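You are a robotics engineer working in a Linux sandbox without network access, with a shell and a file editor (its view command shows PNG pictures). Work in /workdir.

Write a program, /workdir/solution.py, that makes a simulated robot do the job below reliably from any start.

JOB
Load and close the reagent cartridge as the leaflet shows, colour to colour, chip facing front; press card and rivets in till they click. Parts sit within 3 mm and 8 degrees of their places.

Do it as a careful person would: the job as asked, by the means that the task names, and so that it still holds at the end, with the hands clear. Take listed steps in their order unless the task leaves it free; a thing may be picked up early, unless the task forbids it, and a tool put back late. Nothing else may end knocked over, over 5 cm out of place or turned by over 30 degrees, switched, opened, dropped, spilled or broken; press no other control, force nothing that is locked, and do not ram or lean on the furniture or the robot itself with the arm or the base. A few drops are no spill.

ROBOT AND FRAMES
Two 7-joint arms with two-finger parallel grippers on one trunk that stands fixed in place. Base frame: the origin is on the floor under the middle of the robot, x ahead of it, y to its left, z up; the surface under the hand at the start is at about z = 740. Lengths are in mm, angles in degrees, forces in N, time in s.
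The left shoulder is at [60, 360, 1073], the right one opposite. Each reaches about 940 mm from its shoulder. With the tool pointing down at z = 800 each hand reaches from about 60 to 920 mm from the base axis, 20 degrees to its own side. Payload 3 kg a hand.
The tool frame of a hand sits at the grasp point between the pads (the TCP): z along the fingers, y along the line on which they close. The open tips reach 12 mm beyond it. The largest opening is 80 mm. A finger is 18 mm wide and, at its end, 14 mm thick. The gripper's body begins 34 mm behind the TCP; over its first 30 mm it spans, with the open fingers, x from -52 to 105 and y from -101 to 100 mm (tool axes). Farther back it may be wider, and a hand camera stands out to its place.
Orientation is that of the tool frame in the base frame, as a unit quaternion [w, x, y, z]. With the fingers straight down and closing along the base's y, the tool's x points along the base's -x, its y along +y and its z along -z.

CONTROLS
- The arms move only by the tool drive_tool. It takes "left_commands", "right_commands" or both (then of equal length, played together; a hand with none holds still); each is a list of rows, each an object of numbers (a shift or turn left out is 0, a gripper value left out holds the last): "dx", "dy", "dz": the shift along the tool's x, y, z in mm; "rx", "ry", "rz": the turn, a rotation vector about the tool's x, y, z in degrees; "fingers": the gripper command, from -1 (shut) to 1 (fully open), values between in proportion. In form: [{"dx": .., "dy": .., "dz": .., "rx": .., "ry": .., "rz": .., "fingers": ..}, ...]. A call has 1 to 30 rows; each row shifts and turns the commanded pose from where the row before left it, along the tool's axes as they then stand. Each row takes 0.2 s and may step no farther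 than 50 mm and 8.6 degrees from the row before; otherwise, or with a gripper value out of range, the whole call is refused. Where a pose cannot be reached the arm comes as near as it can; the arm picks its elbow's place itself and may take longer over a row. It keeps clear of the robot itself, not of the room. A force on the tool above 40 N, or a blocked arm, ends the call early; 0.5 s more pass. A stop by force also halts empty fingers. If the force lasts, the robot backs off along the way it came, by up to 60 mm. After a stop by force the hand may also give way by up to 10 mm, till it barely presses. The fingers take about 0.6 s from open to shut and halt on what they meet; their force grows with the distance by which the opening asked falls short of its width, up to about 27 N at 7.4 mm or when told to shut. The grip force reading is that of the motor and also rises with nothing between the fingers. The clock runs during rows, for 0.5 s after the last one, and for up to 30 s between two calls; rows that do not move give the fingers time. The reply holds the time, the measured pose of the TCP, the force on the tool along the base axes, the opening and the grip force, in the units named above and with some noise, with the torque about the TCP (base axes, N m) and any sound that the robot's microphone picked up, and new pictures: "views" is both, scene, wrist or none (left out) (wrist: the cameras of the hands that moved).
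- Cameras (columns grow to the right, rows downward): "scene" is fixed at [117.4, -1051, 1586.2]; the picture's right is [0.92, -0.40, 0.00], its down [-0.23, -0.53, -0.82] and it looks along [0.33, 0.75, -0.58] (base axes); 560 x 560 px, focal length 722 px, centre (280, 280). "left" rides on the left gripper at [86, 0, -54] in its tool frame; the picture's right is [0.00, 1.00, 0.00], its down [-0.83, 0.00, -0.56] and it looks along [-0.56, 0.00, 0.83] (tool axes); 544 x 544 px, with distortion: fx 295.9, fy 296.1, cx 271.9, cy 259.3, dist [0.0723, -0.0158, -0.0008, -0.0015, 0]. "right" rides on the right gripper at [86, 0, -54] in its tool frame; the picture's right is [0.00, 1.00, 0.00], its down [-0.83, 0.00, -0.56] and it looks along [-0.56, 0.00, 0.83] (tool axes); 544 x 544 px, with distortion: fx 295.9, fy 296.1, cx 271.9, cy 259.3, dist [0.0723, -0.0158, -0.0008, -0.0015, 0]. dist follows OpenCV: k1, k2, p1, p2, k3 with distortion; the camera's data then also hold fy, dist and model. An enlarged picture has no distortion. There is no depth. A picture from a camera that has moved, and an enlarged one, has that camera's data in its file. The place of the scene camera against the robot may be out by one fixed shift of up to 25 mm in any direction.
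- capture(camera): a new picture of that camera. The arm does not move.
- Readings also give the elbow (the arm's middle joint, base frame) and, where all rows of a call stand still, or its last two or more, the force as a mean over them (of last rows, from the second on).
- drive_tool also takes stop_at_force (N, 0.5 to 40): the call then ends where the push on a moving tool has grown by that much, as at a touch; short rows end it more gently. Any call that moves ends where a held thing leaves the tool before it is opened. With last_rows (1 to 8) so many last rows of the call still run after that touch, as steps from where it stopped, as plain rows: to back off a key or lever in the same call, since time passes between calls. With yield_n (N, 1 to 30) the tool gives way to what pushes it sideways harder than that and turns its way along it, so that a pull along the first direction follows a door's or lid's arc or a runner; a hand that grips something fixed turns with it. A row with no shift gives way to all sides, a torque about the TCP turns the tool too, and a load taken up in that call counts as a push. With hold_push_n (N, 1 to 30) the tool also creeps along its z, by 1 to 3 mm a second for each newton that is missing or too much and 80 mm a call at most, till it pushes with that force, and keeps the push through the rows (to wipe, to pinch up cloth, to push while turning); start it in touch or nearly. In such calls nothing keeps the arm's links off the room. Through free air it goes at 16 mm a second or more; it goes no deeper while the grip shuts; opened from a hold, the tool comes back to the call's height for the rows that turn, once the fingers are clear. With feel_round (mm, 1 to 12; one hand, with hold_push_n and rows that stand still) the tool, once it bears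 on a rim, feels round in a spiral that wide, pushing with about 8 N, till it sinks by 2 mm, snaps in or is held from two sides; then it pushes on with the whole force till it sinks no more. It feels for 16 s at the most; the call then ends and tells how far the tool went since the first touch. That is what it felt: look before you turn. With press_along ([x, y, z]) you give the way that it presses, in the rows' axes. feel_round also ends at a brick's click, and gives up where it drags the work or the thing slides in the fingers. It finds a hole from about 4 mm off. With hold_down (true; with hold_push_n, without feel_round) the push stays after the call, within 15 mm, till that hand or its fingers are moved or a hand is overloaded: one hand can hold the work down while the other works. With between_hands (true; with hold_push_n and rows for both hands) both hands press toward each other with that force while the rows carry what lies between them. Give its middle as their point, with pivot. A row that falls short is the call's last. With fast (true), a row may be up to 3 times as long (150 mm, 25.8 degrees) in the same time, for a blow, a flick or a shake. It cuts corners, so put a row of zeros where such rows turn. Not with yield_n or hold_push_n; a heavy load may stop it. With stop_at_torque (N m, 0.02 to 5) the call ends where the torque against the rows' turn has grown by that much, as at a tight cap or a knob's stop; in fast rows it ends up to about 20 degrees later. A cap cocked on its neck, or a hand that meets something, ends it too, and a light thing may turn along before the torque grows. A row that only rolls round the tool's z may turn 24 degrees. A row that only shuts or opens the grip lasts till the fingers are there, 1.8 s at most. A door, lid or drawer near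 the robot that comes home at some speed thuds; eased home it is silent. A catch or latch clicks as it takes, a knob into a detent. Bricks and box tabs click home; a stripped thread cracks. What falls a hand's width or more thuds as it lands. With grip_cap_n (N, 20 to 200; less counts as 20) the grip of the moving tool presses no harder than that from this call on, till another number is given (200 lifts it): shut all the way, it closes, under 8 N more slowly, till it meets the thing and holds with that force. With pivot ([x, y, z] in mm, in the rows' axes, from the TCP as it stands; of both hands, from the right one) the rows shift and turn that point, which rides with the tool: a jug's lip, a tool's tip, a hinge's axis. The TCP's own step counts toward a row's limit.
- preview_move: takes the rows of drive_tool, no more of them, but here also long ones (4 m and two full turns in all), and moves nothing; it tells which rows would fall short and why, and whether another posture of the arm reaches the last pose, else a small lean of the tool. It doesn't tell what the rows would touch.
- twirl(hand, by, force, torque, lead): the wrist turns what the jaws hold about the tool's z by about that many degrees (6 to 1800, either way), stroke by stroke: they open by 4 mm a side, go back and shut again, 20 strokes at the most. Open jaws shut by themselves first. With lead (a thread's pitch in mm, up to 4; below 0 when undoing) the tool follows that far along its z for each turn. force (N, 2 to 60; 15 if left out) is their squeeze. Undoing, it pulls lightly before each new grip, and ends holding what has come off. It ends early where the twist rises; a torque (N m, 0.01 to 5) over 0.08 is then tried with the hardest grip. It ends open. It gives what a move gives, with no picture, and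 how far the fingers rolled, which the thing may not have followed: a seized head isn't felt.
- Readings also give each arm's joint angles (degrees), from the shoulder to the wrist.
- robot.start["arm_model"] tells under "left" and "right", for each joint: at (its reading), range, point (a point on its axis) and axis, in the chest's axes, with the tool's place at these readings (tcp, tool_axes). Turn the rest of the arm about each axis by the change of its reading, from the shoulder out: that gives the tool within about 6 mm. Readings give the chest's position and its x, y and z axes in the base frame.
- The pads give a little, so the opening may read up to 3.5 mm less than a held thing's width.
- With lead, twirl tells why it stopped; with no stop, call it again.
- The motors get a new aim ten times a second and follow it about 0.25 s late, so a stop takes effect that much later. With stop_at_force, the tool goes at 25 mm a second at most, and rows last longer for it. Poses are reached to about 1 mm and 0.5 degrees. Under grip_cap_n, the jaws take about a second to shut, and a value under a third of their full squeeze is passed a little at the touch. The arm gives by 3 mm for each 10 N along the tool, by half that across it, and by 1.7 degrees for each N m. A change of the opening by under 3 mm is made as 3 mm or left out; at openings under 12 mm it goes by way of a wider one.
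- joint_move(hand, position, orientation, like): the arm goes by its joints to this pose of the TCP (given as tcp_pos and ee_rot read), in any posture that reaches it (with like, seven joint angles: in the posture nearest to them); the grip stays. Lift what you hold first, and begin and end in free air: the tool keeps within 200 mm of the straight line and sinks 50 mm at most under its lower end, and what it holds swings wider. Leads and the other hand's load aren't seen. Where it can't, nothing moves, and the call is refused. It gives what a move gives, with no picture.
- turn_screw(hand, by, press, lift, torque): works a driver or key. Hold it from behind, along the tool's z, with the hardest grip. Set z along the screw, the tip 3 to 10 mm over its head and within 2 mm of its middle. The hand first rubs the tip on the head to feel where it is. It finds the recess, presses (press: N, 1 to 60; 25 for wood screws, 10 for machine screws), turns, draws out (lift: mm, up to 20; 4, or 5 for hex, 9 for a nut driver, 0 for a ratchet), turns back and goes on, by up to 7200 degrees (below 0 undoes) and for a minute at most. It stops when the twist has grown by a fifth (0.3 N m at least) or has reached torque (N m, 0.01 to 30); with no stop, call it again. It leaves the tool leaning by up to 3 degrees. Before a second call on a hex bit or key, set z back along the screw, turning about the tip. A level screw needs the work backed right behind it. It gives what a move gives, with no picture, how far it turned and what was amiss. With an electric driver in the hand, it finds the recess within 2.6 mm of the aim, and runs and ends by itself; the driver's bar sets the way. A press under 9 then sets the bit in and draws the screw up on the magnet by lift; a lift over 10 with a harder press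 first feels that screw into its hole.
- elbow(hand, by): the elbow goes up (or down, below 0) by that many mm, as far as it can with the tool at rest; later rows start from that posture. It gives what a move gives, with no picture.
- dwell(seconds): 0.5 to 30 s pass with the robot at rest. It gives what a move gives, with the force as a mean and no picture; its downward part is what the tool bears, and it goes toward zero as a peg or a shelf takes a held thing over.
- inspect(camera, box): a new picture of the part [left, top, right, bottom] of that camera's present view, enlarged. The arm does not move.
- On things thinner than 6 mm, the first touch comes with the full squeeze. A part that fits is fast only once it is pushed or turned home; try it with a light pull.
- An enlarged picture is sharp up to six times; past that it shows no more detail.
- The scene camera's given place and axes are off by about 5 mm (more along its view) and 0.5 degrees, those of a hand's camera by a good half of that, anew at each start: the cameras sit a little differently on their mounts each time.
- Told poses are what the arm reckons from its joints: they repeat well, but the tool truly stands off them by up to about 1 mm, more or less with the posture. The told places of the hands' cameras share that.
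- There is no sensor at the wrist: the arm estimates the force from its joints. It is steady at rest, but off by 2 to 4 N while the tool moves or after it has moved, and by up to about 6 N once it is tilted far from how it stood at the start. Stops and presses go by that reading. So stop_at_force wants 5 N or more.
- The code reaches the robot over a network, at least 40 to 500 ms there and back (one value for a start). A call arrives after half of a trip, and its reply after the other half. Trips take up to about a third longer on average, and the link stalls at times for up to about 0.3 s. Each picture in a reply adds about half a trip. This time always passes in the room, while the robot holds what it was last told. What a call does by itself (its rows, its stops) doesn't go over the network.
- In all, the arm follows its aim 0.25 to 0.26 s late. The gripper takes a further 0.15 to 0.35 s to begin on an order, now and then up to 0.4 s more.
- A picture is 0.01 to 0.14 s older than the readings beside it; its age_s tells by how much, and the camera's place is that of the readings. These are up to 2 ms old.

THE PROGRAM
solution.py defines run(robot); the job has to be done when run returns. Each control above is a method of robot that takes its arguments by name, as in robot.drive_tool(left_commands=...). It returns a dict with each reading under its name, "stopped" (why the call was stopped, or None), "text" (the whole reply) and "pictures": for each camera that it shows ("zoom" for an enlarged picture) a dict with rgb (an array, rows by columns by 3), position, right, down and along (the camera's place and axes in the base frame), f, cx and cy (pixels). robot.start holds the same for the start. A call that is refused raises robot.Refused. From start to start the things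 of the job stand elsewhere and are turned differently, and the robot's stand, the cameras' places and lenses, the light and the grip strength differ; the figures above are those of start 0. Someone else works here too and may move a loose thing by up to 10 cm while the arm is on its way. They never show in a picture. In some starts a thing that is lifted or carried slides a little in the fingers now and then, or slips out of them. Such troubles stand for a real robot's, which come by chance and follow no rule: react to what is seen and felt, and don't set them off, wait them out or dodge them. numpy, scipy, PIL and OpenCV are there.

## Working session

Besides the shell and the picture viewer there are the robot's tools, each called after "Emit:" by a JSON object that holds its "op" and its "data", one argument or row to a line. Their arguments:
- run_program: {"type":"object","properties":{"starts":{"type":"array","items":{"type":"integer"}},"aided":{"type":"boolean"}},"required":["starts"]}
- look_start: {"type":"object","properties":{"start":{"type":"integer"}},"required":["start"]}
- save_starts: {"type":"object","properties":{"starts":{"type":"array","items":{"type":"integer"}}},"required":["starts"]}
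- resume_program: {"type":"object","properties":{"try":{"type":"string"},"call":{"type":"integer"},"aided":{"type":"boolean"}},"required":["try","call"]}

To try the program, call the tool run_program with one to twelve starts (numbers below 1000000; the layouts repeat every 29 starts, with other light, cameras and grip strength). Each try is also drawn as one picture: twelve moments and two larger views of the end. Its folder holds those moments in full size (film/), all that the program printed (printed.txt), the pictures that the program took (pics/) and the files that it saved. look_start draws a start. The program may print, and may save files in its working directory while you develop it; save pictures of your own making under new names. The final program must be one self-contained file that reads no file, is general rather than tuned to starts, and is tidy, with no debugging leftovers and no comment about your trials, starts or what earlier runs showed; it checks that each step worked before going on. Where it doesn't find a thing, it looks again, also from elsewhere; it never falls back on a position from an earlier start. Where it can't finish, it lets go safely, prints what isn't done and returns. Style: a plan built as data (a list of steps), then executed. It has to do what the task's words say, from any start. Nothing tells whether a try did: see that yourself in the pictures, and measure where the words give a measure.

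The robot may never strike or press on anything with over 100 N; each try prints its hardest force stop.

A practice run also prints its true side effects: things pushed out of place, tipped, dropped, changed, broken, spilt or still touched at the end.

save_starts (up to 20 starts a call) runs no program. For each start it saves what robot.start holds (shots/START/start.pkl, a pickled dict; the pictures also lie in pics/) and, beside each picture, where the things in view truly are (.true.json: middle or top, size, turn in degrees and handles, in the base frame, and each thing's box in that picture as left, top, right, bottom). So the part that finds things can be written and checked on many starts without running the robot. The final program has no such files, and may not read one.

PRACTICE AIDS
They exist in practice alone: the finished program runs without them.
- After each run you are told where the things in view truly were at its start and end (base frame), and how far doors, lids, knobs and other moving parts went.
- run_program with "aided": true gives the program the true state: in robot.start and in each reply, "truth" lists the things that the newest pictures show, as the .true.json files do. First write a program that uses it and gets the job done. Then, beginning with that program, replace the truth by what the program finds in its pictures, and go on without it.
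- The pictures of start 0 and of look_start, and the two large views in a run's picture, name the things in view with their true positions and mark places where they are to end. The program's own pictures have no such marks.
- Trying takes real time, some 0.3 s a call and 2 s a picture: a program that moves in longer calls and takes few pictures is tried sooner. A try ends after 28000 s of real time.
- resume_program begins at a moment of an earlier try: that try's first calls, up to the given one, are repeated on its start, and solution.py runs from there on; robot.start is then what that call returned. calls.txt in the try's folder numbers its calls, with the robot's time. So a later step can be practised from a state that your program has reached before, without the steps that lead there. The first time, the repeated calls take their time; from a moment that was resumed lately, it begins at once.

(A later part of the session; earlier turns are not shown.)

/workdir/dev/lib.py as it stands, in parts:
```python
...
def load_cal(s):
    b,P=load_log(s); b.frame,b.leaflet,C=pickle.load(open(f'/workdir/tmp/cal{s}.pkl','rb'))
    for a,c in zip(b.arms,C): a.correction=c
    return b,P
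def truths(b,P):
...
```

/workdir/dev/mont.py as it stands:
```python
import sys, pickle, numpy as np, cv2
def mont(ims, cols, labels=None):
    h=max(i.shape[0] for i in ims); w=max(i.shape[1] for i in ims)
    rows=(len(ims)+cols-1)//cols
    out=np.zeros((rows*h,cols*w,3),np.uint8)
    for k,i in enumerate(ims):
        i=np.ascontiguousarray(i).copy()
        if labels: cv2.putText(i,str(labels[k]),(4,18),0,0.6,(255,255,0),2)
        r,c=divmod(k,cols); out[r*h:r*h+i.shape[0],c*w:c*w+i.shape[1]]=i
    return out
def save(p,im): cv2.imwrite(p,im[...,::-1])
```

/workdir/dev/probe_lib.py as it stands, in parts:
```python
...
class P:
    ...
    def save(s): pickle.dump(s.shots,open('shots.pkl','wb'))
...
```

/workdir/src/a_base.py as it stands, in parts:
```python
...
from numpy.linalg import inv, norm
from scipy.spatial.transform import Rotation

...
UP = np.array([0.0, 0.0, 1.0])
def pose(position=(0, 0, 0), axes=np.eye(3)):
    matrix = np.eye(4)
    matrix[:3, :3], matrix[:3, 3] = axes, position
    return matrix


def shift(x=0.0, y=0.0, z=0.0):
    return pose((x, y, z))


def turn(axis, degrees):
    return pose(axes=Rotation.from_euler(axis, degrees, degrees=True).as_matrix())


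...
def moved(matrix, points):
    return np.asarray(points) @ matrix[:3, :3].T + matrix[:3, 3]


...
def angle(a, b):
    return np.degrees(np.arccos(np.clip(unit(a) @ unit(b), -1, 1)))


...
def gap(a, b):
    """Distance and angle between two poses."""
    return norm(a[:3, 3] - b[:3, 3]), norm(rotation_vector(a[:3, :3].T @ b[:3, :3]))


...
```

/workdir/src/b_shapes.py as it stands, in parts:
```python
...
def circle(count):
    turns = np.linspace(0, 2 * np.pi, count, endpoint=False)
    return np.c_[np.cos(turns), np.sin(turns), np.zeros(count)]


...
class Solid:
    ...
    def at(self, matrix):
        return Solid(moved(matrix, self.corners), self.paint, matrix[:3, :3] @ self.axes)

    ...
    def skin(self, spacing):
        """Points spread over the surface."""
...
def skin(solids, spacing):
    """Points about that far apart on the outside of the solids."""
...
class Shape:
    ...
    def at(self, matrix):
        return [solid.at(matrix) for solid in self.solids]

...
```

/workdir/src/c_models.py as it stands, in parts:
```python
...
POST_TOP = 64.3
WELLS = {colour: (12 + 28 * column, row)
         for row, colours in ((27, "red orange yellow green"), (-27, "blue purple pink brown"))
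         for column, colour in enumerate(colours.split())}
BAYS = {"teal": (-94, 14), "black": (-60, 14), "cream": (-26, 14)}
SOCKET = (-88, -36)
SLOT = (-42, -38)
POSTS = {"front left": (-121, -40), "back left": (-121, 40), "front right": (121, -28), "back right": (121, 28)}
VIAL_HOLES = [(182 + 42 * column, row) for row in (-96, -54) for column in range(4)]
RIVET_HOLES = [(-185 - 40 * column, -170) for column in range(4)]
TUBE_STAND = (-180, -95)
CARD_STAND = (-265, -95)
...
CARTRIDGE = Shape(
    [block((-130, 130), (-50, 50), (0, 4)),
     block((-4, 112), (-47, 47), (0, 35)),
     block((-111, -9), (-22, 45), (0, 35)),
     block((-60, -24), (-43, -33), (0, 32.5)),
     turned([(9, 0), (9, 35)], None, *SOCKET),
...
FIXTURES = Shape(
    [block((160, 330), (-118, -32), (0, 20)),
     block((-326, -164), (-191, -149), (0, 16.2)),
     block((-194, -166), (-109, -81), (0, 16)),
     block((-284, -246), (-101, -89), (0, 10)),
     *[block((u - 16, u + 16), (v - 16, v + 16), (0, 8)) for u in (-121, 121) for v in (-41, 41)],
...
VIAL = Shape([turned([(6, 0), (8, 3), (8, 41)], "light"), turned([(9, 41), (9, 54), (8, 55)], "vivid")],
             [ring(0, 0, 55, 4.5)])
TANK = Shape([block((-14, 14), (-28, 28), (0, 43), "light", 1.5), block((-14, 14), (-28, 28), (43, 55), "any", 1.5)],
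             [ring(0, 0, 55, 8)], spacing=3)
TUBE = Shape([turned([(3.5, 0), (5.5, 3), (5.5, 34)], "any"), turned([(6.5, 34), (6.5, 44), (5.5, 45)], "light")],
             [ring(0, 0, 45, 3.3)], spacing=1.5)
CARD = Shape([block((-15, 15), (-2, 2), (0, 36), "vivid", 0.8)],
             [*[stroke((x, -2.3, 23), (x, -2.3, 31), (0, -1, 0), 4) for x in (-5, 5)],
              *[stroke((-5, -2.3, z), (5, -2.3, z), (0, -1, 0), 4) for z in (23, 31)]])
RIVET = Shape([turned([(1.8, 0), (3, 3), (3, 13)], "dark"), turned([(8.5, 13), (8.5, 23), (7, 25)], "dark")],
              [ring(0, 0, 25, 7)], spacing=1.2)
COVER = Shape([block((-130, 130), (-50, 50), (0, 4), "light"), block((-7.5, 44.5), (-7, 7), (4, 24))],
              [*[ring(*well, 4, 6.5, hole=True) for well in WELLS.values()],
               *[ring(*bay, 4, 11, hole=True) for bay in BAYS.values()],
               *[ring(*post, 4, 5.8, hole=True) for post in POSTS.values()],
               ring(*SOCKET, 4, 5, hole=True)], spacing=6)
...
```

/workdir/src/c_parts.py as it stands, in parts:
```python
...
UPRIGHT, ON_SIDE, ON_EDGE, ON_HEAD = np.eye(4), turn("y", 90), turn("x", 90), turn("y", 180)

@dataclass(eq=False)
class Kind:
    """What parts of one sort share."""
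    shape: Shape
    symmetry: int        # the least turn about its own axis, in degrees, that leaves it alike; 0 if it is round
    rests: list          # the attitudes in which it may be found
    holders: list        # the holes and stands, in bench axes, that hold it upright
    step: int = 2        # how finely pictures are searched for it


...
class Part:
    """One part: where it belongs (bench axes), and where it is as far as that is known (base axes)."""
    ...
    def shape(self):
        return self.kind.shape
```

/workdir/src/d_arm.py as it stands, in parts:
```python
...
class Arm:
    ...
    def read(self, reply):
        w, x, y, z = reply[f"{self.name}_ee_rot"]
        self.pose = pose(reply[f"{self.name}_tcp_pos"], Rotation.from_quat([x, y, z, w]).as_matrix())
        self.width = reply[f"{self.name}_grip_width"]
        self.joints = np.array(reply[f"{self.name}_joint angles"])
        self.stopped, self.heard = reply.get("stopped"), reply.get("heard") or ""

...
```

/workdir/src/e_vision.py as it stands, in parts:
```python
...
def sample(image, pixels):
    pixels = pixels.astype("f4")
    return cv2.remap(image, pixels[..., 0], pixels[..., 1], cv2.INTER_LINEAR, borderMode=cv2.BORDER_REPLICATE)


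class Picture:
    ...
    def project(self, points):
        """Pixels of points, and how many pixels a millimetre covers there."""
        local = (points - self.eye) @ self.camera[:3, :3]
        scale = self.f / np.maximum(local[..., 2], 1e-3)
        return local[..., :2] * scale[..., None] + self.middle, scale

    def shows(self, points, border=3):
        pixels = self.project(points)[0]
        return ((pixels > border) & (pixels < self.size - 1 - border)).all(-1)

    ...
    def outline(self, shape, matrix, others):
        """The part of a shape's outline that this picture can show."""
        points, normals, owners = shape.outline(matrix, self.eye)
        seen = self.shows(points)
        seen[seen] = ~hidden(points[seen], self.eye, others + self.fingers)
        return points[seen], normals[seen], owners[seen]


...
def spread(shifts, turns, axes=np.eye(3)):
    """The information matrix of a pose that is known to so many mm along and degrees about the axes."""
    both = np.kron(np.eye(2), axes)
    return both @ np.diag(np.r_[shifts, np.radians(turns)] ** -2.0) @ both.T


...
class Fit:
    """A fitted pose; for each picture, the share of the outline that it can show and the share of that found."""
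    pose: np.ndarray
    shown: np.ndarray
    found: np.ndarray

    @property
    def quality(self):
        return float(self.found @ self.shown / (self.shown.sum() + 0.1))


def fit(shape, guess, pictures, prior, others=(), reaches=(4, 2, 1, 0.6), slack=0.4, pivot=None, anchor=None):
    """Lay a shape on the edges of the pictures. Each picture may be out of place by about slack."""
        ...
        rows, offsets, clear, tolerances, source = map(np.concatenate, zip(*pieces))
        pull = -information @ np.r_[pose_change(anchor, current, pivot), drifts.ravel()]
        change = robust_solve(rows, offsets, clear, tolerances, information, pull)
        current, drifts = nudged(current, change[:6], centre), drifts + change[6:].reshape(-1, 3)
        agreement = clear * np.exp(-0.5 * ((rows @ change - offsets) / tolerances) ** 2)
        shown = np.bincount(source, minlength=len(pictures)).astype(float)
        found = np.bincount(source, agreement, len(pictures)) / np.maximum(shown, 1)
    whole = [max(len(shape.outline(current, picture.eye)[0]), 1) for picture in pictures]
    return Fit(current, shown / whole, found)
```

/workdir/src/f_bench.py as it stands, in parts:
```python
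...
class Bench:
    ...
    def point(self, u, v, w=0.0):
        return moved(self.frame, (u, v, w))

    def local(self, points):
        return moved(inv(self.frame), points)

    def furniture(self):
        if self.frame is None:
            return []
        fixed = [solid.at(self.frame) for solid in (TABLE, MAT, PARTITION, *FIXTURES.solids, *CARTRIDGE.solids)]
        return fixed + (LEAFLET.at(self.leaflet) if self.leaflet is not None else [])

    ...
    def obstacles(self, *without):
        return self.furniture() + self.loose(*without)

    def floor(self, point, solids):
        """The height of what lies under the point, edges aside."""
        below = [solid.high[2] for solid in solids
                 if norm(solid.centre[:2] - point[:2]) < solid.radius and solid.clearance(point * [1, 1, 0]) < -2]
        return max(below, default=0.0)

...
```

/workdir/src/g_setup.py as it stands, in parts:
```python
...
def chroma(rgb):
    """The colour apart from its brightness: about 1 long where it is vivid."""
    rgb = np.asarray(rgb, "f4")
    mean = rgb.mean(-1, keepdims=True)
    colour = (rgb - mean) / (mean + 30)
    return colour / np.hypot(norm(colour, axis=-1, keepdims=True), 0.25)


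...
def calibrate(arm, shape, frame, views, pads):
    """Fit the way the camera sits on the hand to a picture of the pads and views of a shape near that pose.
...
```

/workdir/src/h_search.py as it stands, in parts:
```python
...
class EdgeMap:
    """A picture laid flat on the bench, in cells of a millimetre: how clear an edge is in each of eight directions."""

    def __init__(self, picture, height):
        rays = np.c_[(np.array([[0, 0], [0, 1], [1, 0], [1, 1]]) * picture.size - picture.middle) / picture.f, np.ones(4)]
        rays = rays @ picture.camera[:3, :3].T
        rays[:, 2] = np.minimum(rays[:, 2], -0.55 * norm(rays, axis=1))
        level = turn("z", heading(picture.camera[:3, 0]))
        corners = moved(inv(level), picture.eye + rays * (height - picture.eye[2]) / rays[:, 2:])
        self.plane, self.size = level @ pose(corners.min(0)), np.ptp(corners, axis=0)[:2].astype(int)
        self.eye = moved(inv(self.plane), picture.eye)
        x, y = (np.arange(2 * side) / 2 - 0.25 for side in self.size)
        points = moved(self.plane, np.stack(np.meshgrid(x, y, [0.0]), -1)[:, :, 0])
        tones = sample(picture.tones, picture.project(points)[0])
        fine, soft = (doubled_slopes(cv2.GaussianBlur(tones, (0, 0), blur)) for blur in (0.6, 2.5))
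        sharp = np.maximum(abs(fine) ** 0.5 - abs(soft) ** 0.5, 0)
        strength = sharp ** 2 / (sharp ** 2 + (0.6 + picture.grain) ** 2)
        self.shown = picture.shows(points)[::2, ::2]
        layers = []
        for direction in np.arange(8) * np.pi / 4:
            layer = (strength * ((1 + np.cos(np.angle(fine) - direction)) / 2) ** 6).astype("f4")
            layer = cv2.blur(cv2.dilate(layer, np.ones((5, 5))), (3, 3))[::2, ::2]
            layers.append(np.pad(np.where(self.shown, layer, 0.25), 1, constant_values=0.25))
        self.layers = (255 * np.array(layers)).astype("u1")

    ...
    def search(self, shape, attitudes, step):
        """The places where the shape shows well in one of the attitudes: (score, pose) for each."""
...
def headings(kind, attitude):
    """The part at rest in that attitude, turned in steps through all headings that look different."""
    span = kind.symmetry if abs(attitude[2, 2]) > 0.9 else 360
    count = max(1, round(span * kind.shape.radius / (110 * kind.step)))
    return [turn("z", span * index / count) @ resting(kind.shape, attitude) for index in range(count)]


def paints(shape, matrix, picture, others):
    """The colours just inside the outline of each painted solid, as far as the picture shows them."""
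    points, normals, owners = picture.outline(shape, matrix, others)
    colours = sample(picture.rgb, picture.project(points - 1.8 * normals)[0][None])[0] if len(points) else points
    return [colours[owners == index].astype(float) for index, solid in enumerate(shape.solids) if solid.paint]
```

```bash
cd /workdir && cat > tmp/q.py <<'E'
exec(open('dev/lib.py').read())
from multiprocessing import Pool
cv2.setNumThreads(1)
KINDS=dict(vial=VIALS,tank=TANKS,tube=TUBES,card=CARDS,cover=COVERS,rivet=RIVETS)
def job(s):
    b,P=load_cal(s); C=pickle.load(open(f'tmp/cand{s}.pkl','rb')); T=truths(b,P); fur=b.furniture(); pics=P['survey']+P['cal']; out=[]
    for t in T:
        nm=[n for n in KINDS if n in t['name']][0]; k=KINDS[nm]
        cs=sorted([c for c in C if c[1]==nm and norm(moved(c[4],k.shape.centre)[:2]-t['centre'][:2])<12],key=lambda c:-c[3])[:5]
        V=[p for p in pics if p.shows(np.array(t['centre']),-k.shape.radius*.5)]
        best=None
        for c in cs:
            M=c[4]; M=shift(z=t['centre'][2]-moved(M,k.shape.centre)[2])@M
            f=fit(k.shape,M,V,spread([5,5,4],[4,4,8]),fur,reaches=(6,3,1.5,.8),slack=.6)
            if best is None or f.quality>best.quality: best=f
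        if best is None: out.append((s,t,None)); continue
        cols=[[np.median(c,0) if len(c)>3 else None for c in paints(k.shape,best.pose,p,fur)] for p in V]
        out.append((s,t,best,cols,[p.rgb.mean() for p in V]))
    return out
with Pool(2) as pool: R=sum(pool.map(job,[0,1,2,4,5,8,11,14,16,18,20,23,28]),[])
pickle.dump([(r[0],r[1],None) if r[2] is None else (r[0],r[1],(r[2].pose,r[2].shown,r[2].found,r[2].quality),r[3],r[4]) for r in R],open('tmp/true.pkl','wb'))
E
OMP_NUM_THREADS=1 OPENBLAS_NUM_THREADS=1 python3 tmp/q.py; cat > tmp/r.py <<'E'
exec(open('dev/lib.py').read())
KINDS=dict(vial=VIALS,tank=TANKS,tube=TUBES,card=CARDS,cover=COVERS,rivet=RIVETS)
R=pickle.load(open('tmp/true.pkl','rb'))
print('none',[(r[0],r[1]['name'],r[1]['centre']) for r in R if r[2] is None])
R=[r for r in R if r[2] is not None]
pc=lambda x:np.percentile(x,[0,5,50,95,100]).round(2)
for nm,k in KINDS.items():
    rs=[r for r in R if nm in r[1]['name']]
    e=np.array([moved(r[2][0],k.shape.centre)-r[1]['centre'] for r in rs])
    print(nm,len(rs),'q',pc([r[2][3] for r in rs]),'shown',pc([r[2][1].sum() for r in rs]),'err',np.median(e,0),pc(norm(e,axis=1)))
    print('   low',[(r[0],r[1]['name'][:6],round(r[2][3],2),round(norm(x),1)) for r,x in zip(rs,e) if r[2][3]<.6 or norm(x)>3])
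    for i in range(len(rs[0][3][0])):
        c=np.array([v[i] for r in rs if r[2][3]>.55 for v in r[3] if v[i] is not None]); print('   solid',i,'lum',pc(c.mean(1)),'chroma',pc(norm(chroma(c),axis=1)))
E
python3 tmp/r.py
```

```text
none []
vial 104 q [0.57 0.63 0.74 0.83 0.86] shown [2.47 2.68 4.51 7.16 7.55] err [-0.04 -0.1   0.7 ] [0.22 0.34 1.02 1.77 2.46]
   low [(2, 'brown ', 0.57, np.float64(1.4)), (8, 'blue r', 0.57, np.float64(1.6))]
   solid 0 lum [ 19.33  61.   109.17 183.71 252.67] chroma [0.03 0.08 0.22 0.6  0.97]
   solid 1 lum [ 28.17  52.33 116.   200.19 230.33] chroma [0.47 0.72 0.91 0.97 0.98]
tank 39 q [0.61 0.69 0.79 0.86 0.88] shown [2.   2.37 4.1  6.29 7.65] err [0.08 0.08 0.37] [0.28 0.47 1.05 2.06 2.65]
   low []
   solid 0 lum [ 43.    79.48 123.67 220.86 254.33] chroma [0.   0.08 0.18 0.33 0.89]
   solid 1 lum [  2.5   13.62  86.5  232.78 252.  ] chroma [0.   0.08 0.39 0.94 0.95]
tube 13 q [0.64 0.65 0.69 0.74 0.76] shown [3.54 3.76 5.5  7.26 8.11] err [-0.07 -0.05  0.88] [0.65 0.68 1.18 2.3  3.15]
   low [(0, 'white ', 0.69, np.float64(3.2))]
   solid 0 lum [ 73.    96.12 136.25 180.43 235.  ] chroma [0.02 0.03 0.09 0.2  0.21]
   solid 1 lum [125.17 167.05 218.33 252.63 253.67] chroma [0.   0.02 0.09 0.19 0.23]
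card 13 q [0.68 0.71 0.78 0.83 0.84] shown [2.36 2.46 3.38 3.77 3.82] err [ 0.   -0.07 -0.17] [0.16 0.28 0.98 1.99 2.64]
   low []
   solid 0 lum [ 24.33  32.37  59.58 147.4  174.67] chroma [0.28 0.75 0.87 0.94 0.94]
cover 13 q [0.85 0.85 0.87 0.91 0.92] shown [4.41 4.43 4.78 6.45 6.68] err [-0.07 -0.15 -0.03] [0.14 0.2  0.78 1.4  1.57]
   low []
   solid 0 lum [ 75.33 151.17 231.33 253.   255.  ] chroma [0.   0.02 0.09 0.16 0.23]
rivet 26 q [0.59 0.61 0.72 0.81 0.84] shown [2.   2.83 3.96 6.33 6.74] err [ 0.11  0.36 -0.34] [0.38 0.42 1.01 1.74 2.6 ]
   low [(11, 'push r', 0.59, np.float64(0.8))]
   solid 0 lum [  7.67  15.71  48.92  77.96 208.67] chroma [0.   0.03 0.1  0.26 0.39]
   solid 1 lum [  1.5    5.81  21.75  53.68 119.5 ] chroma [0.   0.05 0.21 0.52 0.89]
```

```bash
cd /workdir && cat > tmp/r.py <<'E'
exec(open('dev/lib.py').read())
R=pickle.load(open('tmp/true.pkl','rb'))
for col in list(WELLS)+list(BAYS):
    rs=[r for r in R if r[1]['name'].startswith(col) and 'card' not in r[1]['name']]
    per=[];one=[]
    for r in rs:
        v=[(x[1],x[0]) for x in r[3] if x[0] is not None and x[1] is not None]
        cap=np.array([x[0] for x in v]); body=np.array([x[1] for x in v])
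        f=lambda c:np.c_[np.log((c[:,0]+15)/(c[:,1]+15)),np.log((c[:,2]+15)/(c[:,1]+15)),np.log(c.max(1)+15)]
        x=f(cap); y=f(body)
        per.append(np.r_[np.median(x,0),np.median(x-y,0)]); one+=list(x)
    per=np.array(per); print('%-7s'%col,per.mean(0),'sd',per.std(0),'one',np.std(one,0), 'rgb',np.median([x[1] for r in rs for x in r[3] if x[1] is not None],0))
E
python3 tmp/r.py
```

```text
red     [ 1.03 -0.18  5.37  0.95 -0.1   0.46] sd [0.19 0.09 0.18 0.19 0.09 0.26] one [0.25 0.13 0.24] rgb [204.  61.  50.]
orange  [ 0.51 -0.77  5.36  0.49 -0.67  0.54] sd [0.04 0.27 0.17 0.06 0.27 0.18] one [0.09 0.37 0.2 ] rgb [205. 115.  47.]
yellow  [ 0.12 -0.91  5.41  0.15 -0.81  0.51] sd [0.01 0.22 0.1  0.02 0.22 0.1 ] one [0.03 0.38 0.16] rgb [210. 184.  59.]
green   [-0.86 -0.58  5.09 -0.78 -0.46  0.26] sd [0.09 0.03 0.19 0.09 0.04 0.21] one [0.24 0.11 0.28] rgb [ 55.  139.5  74. ]
blue    [-0.66  0.49  5.15 -0.62  0.52  0.26] sd [0.11 0.03 0.11 0.1  0.04 0.23] one [0.2  0.08 0.21] rgb [ 44.    99.   162.75]
purple  [0.34 0.64 5.25 0.32 0.65 0.38] sd [0.04 0.05 0.12 0.04 0.05 0.22] one [0.11 0.17 0.26] rgb [124.  86. 172.]
pink    [0.43 0.15 5.48 0.37 0.18 0.42] sd [0.05 0.03 0.1  0.06 0.04 0.28] one [0.1  0.05 0.2 ] rgb [227. 142. 166.]
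brown   [ 0.35 -0.46  4.8   0.36 -0.39 -0.12] sd [0.06 0.12 0.17 0.05 0.11 0.25] one [0.08 0.2  0.3 ] rgb [112.   77.5  49. ]
teal    [-1.13 -0.02  5.04 -1.09  0.04  0.06] sd [0.19 0.01 0.17 0.19 0.02 0.13] one [0.28 0.02 0.28] rgb [ 31.75 134.5  130.5 ]
black   [-0.07 -0.02  3.88 -0.06  0.05 -1.1 ] sd [0.06 0.04 0.25 0.06 0.03 0.21] one [0.08 0.06 0.39] rgb [32.5 37.5 37. ]
cream   [ 0.03 -0.12  5.43  0.03 -0.06  0.38] sd [0.02 0.02 0.09 0.   0.01 0.17] one [0.02 0.03 0.19] rgb [215.  207.  176.5]
```

```bash
cd /workdir && python3 - <<'E'
p='src/c_parts.py'; s=open(p).read()
i=s.index("    rests: list"); j=s.index("@dataclass(eq=False)\nclass Part")
s=s[:i]+'''    rests: list          # the attitudes in which it is searched for, the likelier first
    lookalikes: list     # turns about its middle that leave its outline much the same
    holders: list        # the holes and stands, in bench axes, that hold it upright
    step: int = 2        # how finely pictures are searched for it


END_FOR_END = [UPRIGHT, ON_HEAD]
COVERS = Kind(COVER, 360, [UPRIGHT], [UPRIGHT, turn("z", 180)], [], step=6)
TANKS = Kind(TANK, 180, [UPRIGHT, ON_SIDE], [turn("x", 90 * count) for count in range(4)], [], step=3)
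VIALS = Kind(VIAL, 0, [UPRIGHT, turn("y", 88.5)], END_FOR_END, [shift(*hole, 2) for hole in VIAL_HOLES])
TUBES = Kind(TUBE, 0, [UPRIGHT, turn("y", 88.5)], END_FOR_END, [shift(*TUBE_STAND, 2)])
CARDS = Kind(CARD, 360, [UPRIGHT, ON_EDGE], [a @ b for a in END_FOR_END for b in (UPRIGHT, turn("z", 180))],
             [shift(*CARD_STAND)])
RIVETS = Kind(RIVET, 0, [ON_SIDE, ON_HEAD], [UPRIGHT], [shift(*hole, 3.2) for hole in RIVET_HOLES])
KINDS = [COVERS, TANKS, VIALS, TUBES, CARDS, RIVETS]

CAP_COLOURS = {"red": (204, 63, 50), "orange": (205, 117, 46), "yellow": (210, 184, 65), "green": (50, 140, 72),
               "blue": (44, 99, 165), "purple": (126, 86, 176), "pink": (227, 142, 167), "brown": (112, 75, 42),
               "teal": (33, 135, 131), "black": (32, 36, 35), "cream": (215, 207, 180)}


'''+s[j:]
s+='''

def make_parts():
    return [*[Part(f"{colour} tank", TANKS, shift(*bay, 4.7), CAP_COLOURS[colour]) for colour, bay in BAYS.items()],
            *[Part(f"{colour} vial", VIALS, shift(*well, 4.7), CAP_COLOURS[colour]) for colour, well in WELLS.items()],
            Part("chip card", CARDS, shift(*SLOT, 20)),
            Part("library tube", TUBES, shift(*SOCKET, 15)),
            Part("cover", COVERS, shift(z=60)),
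            *[Part(f"{corner} rivet", RIVETS, shift(*post, POST_TOP - 13)) for corner, post in POSTS.items()]]
'''
open(p,'w').write(s)

p='src/e_vision.py'; s=open(p).read()
s=s.replace('''    """A fitted pose; for each picture, the share of the outline that it can show and the share of that found."""
    pose: np.ndarray
    shown: np.ndarray
    found: np.ndarray
''','''    """A fitted pose; for each picture, the share of the outline that it can show and the share of that found."""
    pose: np.ndarray
    shown: np.ndarray
    found: np.ndarray
    evidence: float      # outline points that were found, less those that were missed
''')
s=s.replace("return Fit(current, shown / whole, found)","return Fit(current, shown / whole, found, float(shown @ (found - 0.4)))")
open(p,'w').write(s)
p='src/a_base.py'; s=open(p).read()
s=s.replace("from scipy.spatial.transform","from scipy.optimize import linear_sum_assignment\nfrom scipy.spatial.transform"); open(p,'w').write(s)
p='src/h_search.py'; s=open(p).read()
s=s[:s.index("def paints(")]+'''def paints(shape, matrix, pictures, others):
    """For each painted solid, its colour just inside its outline; None where no picture shows it."""
    seen = [[] for _ in shape.solids]
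    for picture in pictures:
        points, normals, owners = picture.outline(shape, matrix, others)
        for index, colours in enumerate(seen):
            inner = (points - 1.8 * normals)[owners == index]
            if len(inner) > 3:
                colours.append(np.median(sample(picture.rgb, picture.project(inner)[0][None])[0], axis=0))
    return [np.median(colours, axis=0) if colours else None for colours in seen]


def painted_right(shape, colours):
    tests = {"light": lambda colour: colour.mean() > 55 and norm(chroma(colour)) < 0.65,
             "dark": lambda colour: colour.mean() < 85 and np.ptp(colour) < 20,
             "vivid": lambda colour: norm(chroma(colour)) > 0.6}
    return all(tests[solid.paint](colour) for solid, colour in zip(shape.solids, colours)
               if solid.paint in tests and colour is not None)


def colour_gap(a, b):
    """How unlike two colours are, in units of what light and camera do to one."""
    a, b = (np.log(np.add(colour, 15)) for colour in (a, b))
    return norm([(a[0] - a[1] - b[0] + b[1]) / 0.1, (a[2] - a[1] - b[2] + b[1]) / 0.2, (a.max() - b.max()) / 0.25])


def overlap(shape, matrix, solids):
    """The share of the shape that lies well inside any of the solids."""
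    points = moved(matrix, shape.centre + 0.7 * (shape.skin[::3] - shape.centre))
    inside = np.zeros(len(points), bool)
    for solid in solids:
        if norm(solid.centre - points[0]) < solid.radius + 2 * shape.radius:
            normals, offsets = solid.faces
            inside |= (points @ normals.T - offsets).max(1) < 0
    return inside.mean()


def examine(kind, guess, pictures, others, least=0.0):
    """Fit a part near the guess in those pictures that show it; of its look-alike attitudes, the best comes first."""
    shape = kind.shape
    pictures = [picture for picture in pictures if picture.shows(moved(guess, shape.centre), -shape.radius)]
    first = fit(shape, guess, pictures, spread([5, 5, 4], [4, 4, 8]), others, (3 + kind.step, 3, 1.5, 0.8), slack=0.6)
    if first.quality < least:
        return [first]
    middle = pose(shape.centre)
    fits = [fit(shape, first.pose @ middle @ change @ inv(middle), pictures, spread([3] * 3, [4] * 3), others,
                (3, 1.5, 0.8), slack=0.6) for change in kind.lookalikes]
    return sorted(fits, key=lambda result: -result.evidence)


def guesses(bench, kind, rest, maps):
    """Poses near which the edge maps show a part in that attitude, on something that can bear it; the best first."""
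    shape, furniture = kind.shape, bench.furniture()
    attitudes, found = headings(kind, rest), []
    for edges in maps:
        eye, level = edges.picture.eye, edges.plane[2, 3]
        for score, guess in sorted(edges.search(shape, attitudes, kind.step), key=lambda peak: -peak[0])[:20]:
            middle = moved(guess, shape.centre)
            step = bench.floor(middle, furniture) - level
            if abs(step) < 10 and painted_right(shape, paints(shape, guess, [edges.picture], [])):
                found.append((score, pose((eye - middle) * step / (eye[2] - middle[2])) @ guess))
    return [guess for _, guess in sorted(found, key=lambda peak: -peak[0])]


def find_kind(bench, kind, count, pictures, maps):
    """Up to that many parts of a kind that are not accounted for yet: for each, its fits and its colours."""
    shape, known, sightings = kind.shape, bench.obstacles(), []
    for rest in [None, *kind.rests]:
        if sum(fits[0].quality > 0.6 for fits, _ in sightings) >= count:
            break
        tried = []
        for guess in [bench.frame @ hole for hole in kind.holders] if rest is None else guesses(bench, kind, rest, maps):
            others = known + [solid for fits, _ in sightings if fits[0].quality > 0.6 for solid in shape.at(fits[0].pose)]
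            if len(tried) >= 10 + 5 * count:
                break
            if rest is not None and overlap(shape, guess, others) > 0.3:
                continue
            if any(np.all(np.less(gap(guess, other), (4, 20))) for other in tried):
                continue
            tried.append(guess)
            fits = examine(kind, guess, pictures, others, least=0.35)
            best = fits[0]
            if best.quality > 0.5 and best.shown.sum() > 0.9 and (best.shown > 0.2).sum() > 1:
                colours = paints(shape, best.pose, pictures, others)
                if painted_right(shape, colours):
                    sightings.append((fits, colours))
    chosen = []
    for fits, colours in sorted(sightings, key=lambda sighting: -sighting[0][0].quality):
        if overlap(shape, fits[0].pose, [solid for other, _ in chosen for solid in shape.at(other[0].pose)]) < 0.2:
            chosen.append((fits, colours))
    return chosen


def find_parts(bench, pictures, levels=(-4,)):
    """Search the pictures for the parts whose place is not known; levels are the heights on which they may lie."""
    maps = [EdgeMap(picture, bench.frame[2, 3] + level) for picture in pictures for level in levels]
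    for kind in KINDS:
        missing = [part for part in bench.parts if part.kind is kind and part.pose is None]
        sightings = find_kind(bench, kind, len(missing), pictures, maps) if missing else []
        costs = np.zeros((len(missing), len(sightings)))
        for (row, part), (column, (fits, colours)) in itertools.product(enumerate(missing), enumerate(sightings)):
            costs[row, column] = -30 * fits[0].quality
            if part.colour:
                costs[row, column] += 9 if colours[1] is None else min(colour_gap(colours[1], part.colour), 9) ** 2 / 4
        for row, column in zip(*linear_sum_assignment(costs)):
            part, (fits, colours) = missing[row], sightings[column]
            if not part.colour or colours[1] is not None and colour_gap(colours[1], part.colour) < 7:
                part.pose, part.fits = fits[0].pose, fits
        DEBUG[kind] = sightings


DEBUG = {}
'''
s=s.replace("    def __init__(self, picture, height):\n","    def __init__(self, picture, height):\n        self.picture = picture\n")
open(p,'w').write(s)
E
cat > dev/det.py <<'E'
exec(open('/workdir/dev/lib.py').read())
from multiprocessing import Pool
cv2.setNumThreads(1)
def job(s):
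    b,P=load_cal(s); b.parts=make_parts(); T=truths(b,P); t=time.time(); pics=P['survey']
    find_parts(b,pics); t=time.time()-t; msg=[]
    for p in b.parts:
        if p.pose is None: msg.append('MISSING '+p.name); continue
        c=moved(p.pose,p.shape.centre); w=p.name.split()
        tr=[x for x in T if w[-1] in x['name'] and (not p.colour or x['name'].startswith(w[0]))]
        x=min(tr,key=lambda x:norm(c-x['centre'])); e=norm(c-x['centre']); tilt=angle(p.pose[:3,2],UP)
        if p.kind is RIVETS and e>3: msg.append('riv? %s t%d q%.2f'%(b.local(c).round(),tilt,p.fits[0].quality))
        elif e>3 or abs(tilt-x['tilt'])>4: msg.append('BAD %s e%.1f tilt %d/%d q%.2f'%(p.name,e,tilt,x['tilt'],p.fits[0].quality))
        if len(p.fits)>1 and p.fits[0].evidence-p.fits[1].evidence<12: msg.append('amb %s %.0f %.0f'%(p.name,p.fits[0].evidence,p.fits[1].evidence))
    for k,S in DEBUG.items():
        n=sum(p.kind is k for p in b.parts)
        if len(S)>n: msg.append('extra %s %.2f|'%(KINDS.index(k),S[n-1][0][0].quality)+str([(round(f[0].quality,2),b.local(moved(f[0].pose,k.shape.centre)).round().tolist()) for f,_ in S[n:n+2]]))
    pickle.dump([p.pose for p in b.parts],open(f'/workdir/tmp/parts{s}.pkl','wb'))
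    return '%d (%ds) '%(s,t)+'; '.join(msg)
S=list(map(int,sys.argv[1:])) or [0,1,2,4,5,8,11,14,16,18,20,23,28]
with Pool(2) as pool:
    for r in pool.imap(job,S): print(r,flush=True)
E
export OMP_NUM_THREADS=1 OPENBLAS_NUM_THREADS=1; time python3 dev/det.py 2>&1 | tail -30
```

```text
0 (39s) MISSING brown vial; amb chip card 61 58; BAD library tube e3.4 tilt 0/0 q0.68; riv? [-195. -242.    3.] t90 q0.74; riv? [-355. -172.    3.] t89 q0.71; riv? [-268. -217.   11.] t90 q0.74
1 (37s) riv? [ -23. -218.    9.] t90 q0.85; riv? [-423. -220.    1.] t89 q0.67; extra 1 0.83|[(0.51, [-312.0, -212.0, 27.0])]
2 (43s) amb chip card 58 56; riv? [-369. -208.   -1.] t89 q0.68; riv? [-272. -210.    8.] t89 q0.63
4 (48s) amb chip card 76 67; riv? [-311. -208.    8.] t90 q0.82; riv? [-179. -200.    8.] t89 q0.78
5 (44s) riv? [-234. -212.    8.] t89 q0.86; riv? [-196. -203.    9.] t89 q0.80
8 (35s) riv? [ -95. -221.    7.] t91 q0.64; MISSING back right rivet; extra 1 0.69|[(0.59, [-52.0, -210.0, 16.0])]
11 (31s) riv? [-117. -217.    8.] t90 q0.74; riv? [-195. -243.    4.] t89 q0.61; extra 1 0.79|[(0.58, [-220.0, -209.0, 22.0]), (0.55, [-281.0, -209.0, 22.0])]
14 (55s) riv? [-145. -163.    7.] t89 q0.82; riv? [ -94. -240.    4.] t179 q0.74; extra 1 0.78|[(0.51, [-289.0, -209.0, 19.0])]
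16 (54s) BAD black tank e79.9 tilt 0/0 q0.61; BAD cream tank e410.6 tilt 83/0 q0.50; amb chip card 70 62; riv? [-216. -231.    3.] t98 q0.70; riv? [-104. -235.    5.] t179 q0.68
18 (32s) riv? [-186. -171.   17.] t1 q0.81; riv? [-171. -210.    8.] t90 q0.80
20 (32s) riv? [-211. -204.    9.] t89 q0.78; riv? [-82. 118.   0.] t90 q0.71
23 (33s) riv? [-205. -206.    9.] t90 q0.78; riv? [-434. -193.   -0.] t90 q0.66
28 (43s) riv? [  11. -252.    0.] t89 q0.79; MISSING front right rivet; MISSING back right rivet
real	4m45.548s
user	8m41.322s
sys	0m2.027s
```

```bash
cd /workdir && cat >> dev/lib.py <<'E'
def crops(pics,c,r=45,items=(),n=6,size=300,others=()):
    out=[]
    for p in pics:
        if not p.shows(np.array(c,float),10): continue
        q,sc=p.project(np.array(c,float)); k=size/(2*r*sc); M=np.array([[k,0,size/2-k*q[0]],[0,k,size/2-k*q[1]]])
        im=cv2.warpAffine((255*(p.rgb/255.)**.65).astype('u1'),M,(size,size),flags=cv2.INTER_CUBIC)
        for sh,T in items:
            for x in p.project(p.outline(sh,T,list(others))[0])[0]@M[:,:2].T+M[:,2]: cv2.circle(im,(int(x[0]*16),int(x[1]*16)),13,(255,0,0),-1,cv2.LINE_AA,4)
        out.append(im[::-1,::-1])
    return (out+[np.zeros((size,size,3),'u1')]*n)[:n]
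def plan_view(b,pics,k=1.3):
    "ortho mosaic of the bench with the believed parts"
    us,vs=np.arange(-520,520,1/k),np.arange(170,-300,-1/k); pts=moved(b.frame,np.stack(np.meshgrid(us,vs,[0.]),-1)[:,:,0]); im=np.zeros(pts.shape,'u1'); best=np.full(pts.shape[:2],1e9)
    for p in pics:
        d=norm(pts-p.eye,axis=2)+1e9*~p.shows(pts); m=d<best; best[m]=d[m]; im[m]=sample((255*(p.rgb/255.)**.65).astype('u1'),p.project(pts)[0])[m]
    for p in b.parts:
        if p.pose is None: continue
        for s in p.shape.at(p.pose):
            q=(b.local(s.corners)[:,:2]*[1,-1]+[520,170])*k; cv2.polylines(im,[cv2.convexHull(q.astype('i4'))],True,(255,0,0),1)
    return im
def load_parts(s):
    b,P=load_cal(s); b.parts=make_parts()
    for p,T in zip(b.parts,pickle.load(open(f'/workdir/tmp/parts{s}.pkl','rb'))): p.pose=T
    return b,P
E
cat > tmp/p.py <<'E'
exec(open('dev/lib.py').read())
ims=[]
for s in (8,28,16):
    b,P=load_parts(s); ims.append(plan_view(b,P['survey'])[:,:900])
b,P=load_parts(0); ims.append(mont(crops(P['survey'],[701,-254,775],n=6),3))
save('tmp/a.png',mont(ims,2))
E
python3 tmp/p.py
```

```text
(no output)
```

View /workdir/tmp/a.png

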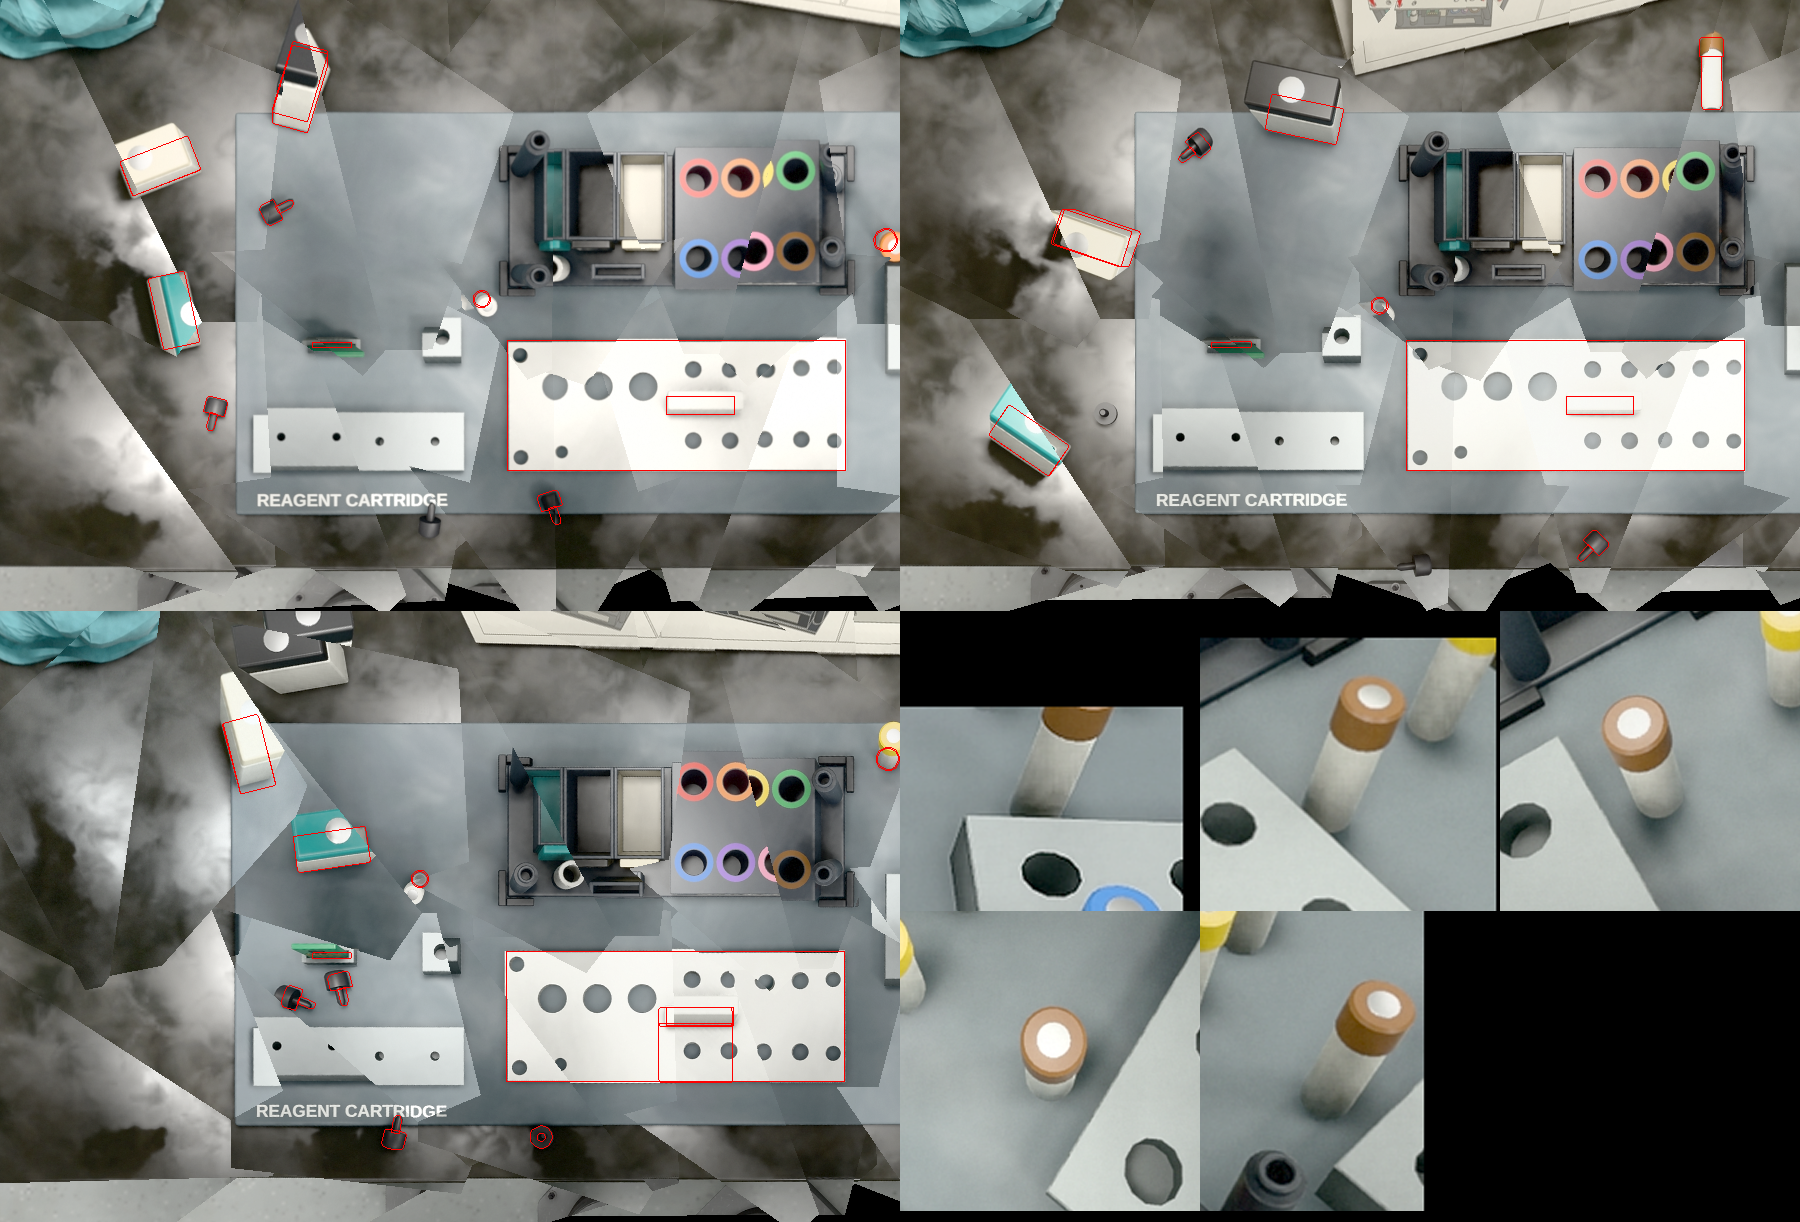

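```bash
cd /workdir && cat > dev/calall.py <<'E'
exec(open('dev/lib.py').read())
for s in map(int,sys.argv[1:]):
    b,P=load_cal(s); 
    for a in b.arms:
        V=[p for p in P['cal'] if p.arm is a]; pad=[p for p in P['pad'] if p.arm is a][0]; a.correction=np.eye(4)
        if len(V)>=3: print(s,a.name,calibrate(a,CARTRIDGE,b.frame,V,pad)[1])
        else:
            V=[p for p in P['survey'] if p.arm is a]; n=len(V); V=[p for p in V if len(p.outline(FIXTURES,b.frame,[])[0])>40]
            print(s,a.name,n,len(V),V and calibrate(a,FIXTURES,b.frame,V,pad)[1])
    pickle.dump((b.frame,b.leaflet,[a.correction for a in b.arms]),open(f'tmp/cal{s}.pkl','wb'))
E
python3 dev/calall.py 0 4 8 11 16 28
cat > dev/why.py <<'E'
exec(open('dev/lib.py').read())
def why(s,kind,uv,pics='survey'):
    b,P=load_parts(s); c=b.point(*uv,10); fur=b.furniture(); V=[p for p in P[pics] if p.shows(c,-20)]; print('start',s,uv,len(V))
    for p in V:
        m=EdgeMap(p,744)
        for r,rest in enumerate(kind.rests):
            L=sorted(m.search(kind.shape,headings(kind,rest),kind.step),key=lambda c:-c[0])
            for i,(sc,T) in enumerate(L):
                x=moved(T,kind.shape.centre)
                if norm((x-c)[:2])<14 and sc>.5:
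                    col=paints(kind.shape,T,[p],[]); f=examine(kind,T,V,fur)[0]
                    print('  rest',r,'rank',i,'%.2f'%sc,b.local(x).round(),'floor',round(b.floor(x,fur)),painted_right(kind.shape,col),[None if y is None else y.astype(int).tolist() for y in col],'q%.2f'%f.quality,f.found,'t%d'%angle(f.pose[:3,2],UP)); break
E
cat > tmp/p.py <<'E'
exec(open('dev/why.py').read())
b,P=load_cal(0); why(0,VIALS,b.local([701,-254,775])[:2]); why(8,RIVETS,(-190,-230)); why(28,RIVETS,(-362,-148)); why(28,RIVETS,(-122,-265))
E
python3 tmp/p.py
```

```text
0 left 0.9483108607034436
0 right 0.9121263767373133
4 left 12 1 0.9270156563450761
4 right 0.8949790762536055
8 left 0 0 []
8 right 0.7605858019661246
11 left 0.9181305675911628
11 right 4 3 0.8671729814018383
16 left 2 0 []
16 right 0.9507945452178227
28 left 0 0 []
28 right 0.9094155213119376
start 0 [187.41 -14.51] 7
  rest 0 rank 0 0.70 [187. -12.  23.] floor 748 True [[118, 120, 110], [86, 62, 34]] q0.75 [0.7  0.85 0.73 0.3  0.78 0.9  0.7 ] t0
  rest 0 rank 4 0.74 [187. -15.  23.] floor 748 True [[90, 92, 83], [151, 107, 71]] q0.75 [0.7  0.83 0.74 0.29 0.79 0.9  0.7 ] t0
  rest 0 rank 0 0.92 [189. -15.  23.] floor 748 True [[114, 119, 110], [175, 131, 94]] q0.75 [0.71 0.94 0.74 0.26 0.79 0.89 0.7 ] t0
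  rest 0 rank 1 0.74 [192. -13.  23.] floor 748 True [[76, 75, 69], [112, 72, 29]] q0.76 [0.7  0.94 0.73 0.43 0.8  0.91 0.7 ] t0
start 8 (-190, -230) 3
  rest 0 rank 0 0.69 [-190. -228.    4.] floor 741 True [[63, 63, 61], [33, 33, 29]] q0.55 [0.69 0.6  0.43] t99
  rest 1 rank 0 0.61 [-189. -234.    8.] floor 741 True [[72, 71, 71], [28, 27, 29]] q0.38 [0.38 0.41 0.37] t176
  rest 0 rank 9 0.65 [-189. -229.    4.] floor 741 True [[67, 66, 65], [37, 36, 37]] q0.46 [0.52 0.59 0.32] t93
  rest 1 rank 9 0.56 [-193. -234.    8.] floor 741 True [[65, 64, 63], [17, 16, 16]] q0.35 [0.37 0.39 0.32] t173
  rest 0 rank 2 0.66 [-187. -217.    4.] floor 749 False [[162, 162, 157], [126, 130, 130]] q0.37 [0.36 0.42 0.4 ] t89
start 28 (-362, -148) 4
  rest 0 rank 2 0.57 [-359. -149.    5.] floor 740 False [[154, 151, 142], [32, 29, 24]] q0.25 [0.34 0.23 0.17 0.29] t90
  rest 1 rank 0 0.83 [-364. -151.    9.] floor 740 True [[13, 12, 8], [38, 36, 33]] q0.76 [0.78 0.88 0.74 0.73] t179
  rest 1 rank 0 0.87 [-362. -149.    9.] floor 740 False [[27, 25, 24], [120, 118, 113]] q0.76 [0.76 0.88 0.73 0.73] t179
  rest 0 rank 12 0.57 [-361. -149.    5.] floor 740 True [[83, 81, 77], [21, 18, 13]] q0.25 [0.19 0.19 0.52 0.14] t88
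  rest 1 rank 0 0.72 [-358. -150.    9.] floor 740 True [[20, 18, 18], [25, 23, 17]] q0.76 [0.77 0.88 0.75 0.73] t179
  rest 0 rank 15 0.55 [-366. -148.    5.] floor 740 False [[96, 93, 85], [68, 66, 63]] q0.28 [0.21 0.31 0.42 0.21] t89
  rest 1 rank 0 0.82 [-363. -150.    9.] floor 740 True [[12, 11, 8], [84, 82, 78]] q0.76 [0.78 0.88 0.73 0.72] t179
start 28 (-122, -265) 2
  rest 0 rank 0 0.76 [-127. -265.    5.] floor 0 True [[35, 33, 31], [27, 25, 24]] q0.71 [0.77 0.73] t89
  rest 1 rank 2 0.56 [-119. -262.    9.] floor 740 True [[52, 50, 47], [25, 22, 16]] q0.37 [0.4  0.39] t176
  rest 0 rank 0 0.82 [-124. -264.    5.] floor 0 True [[36, 34, 32], [17, 15, 13]] q0.71 [0.77 0.73] t89
  rest 1 rank 2 0.63 [-117. -265.    9.] floor 0 True [[46, 44, 43], [21, 19, 17]] q0.36 [0.33 0.44] t177
```

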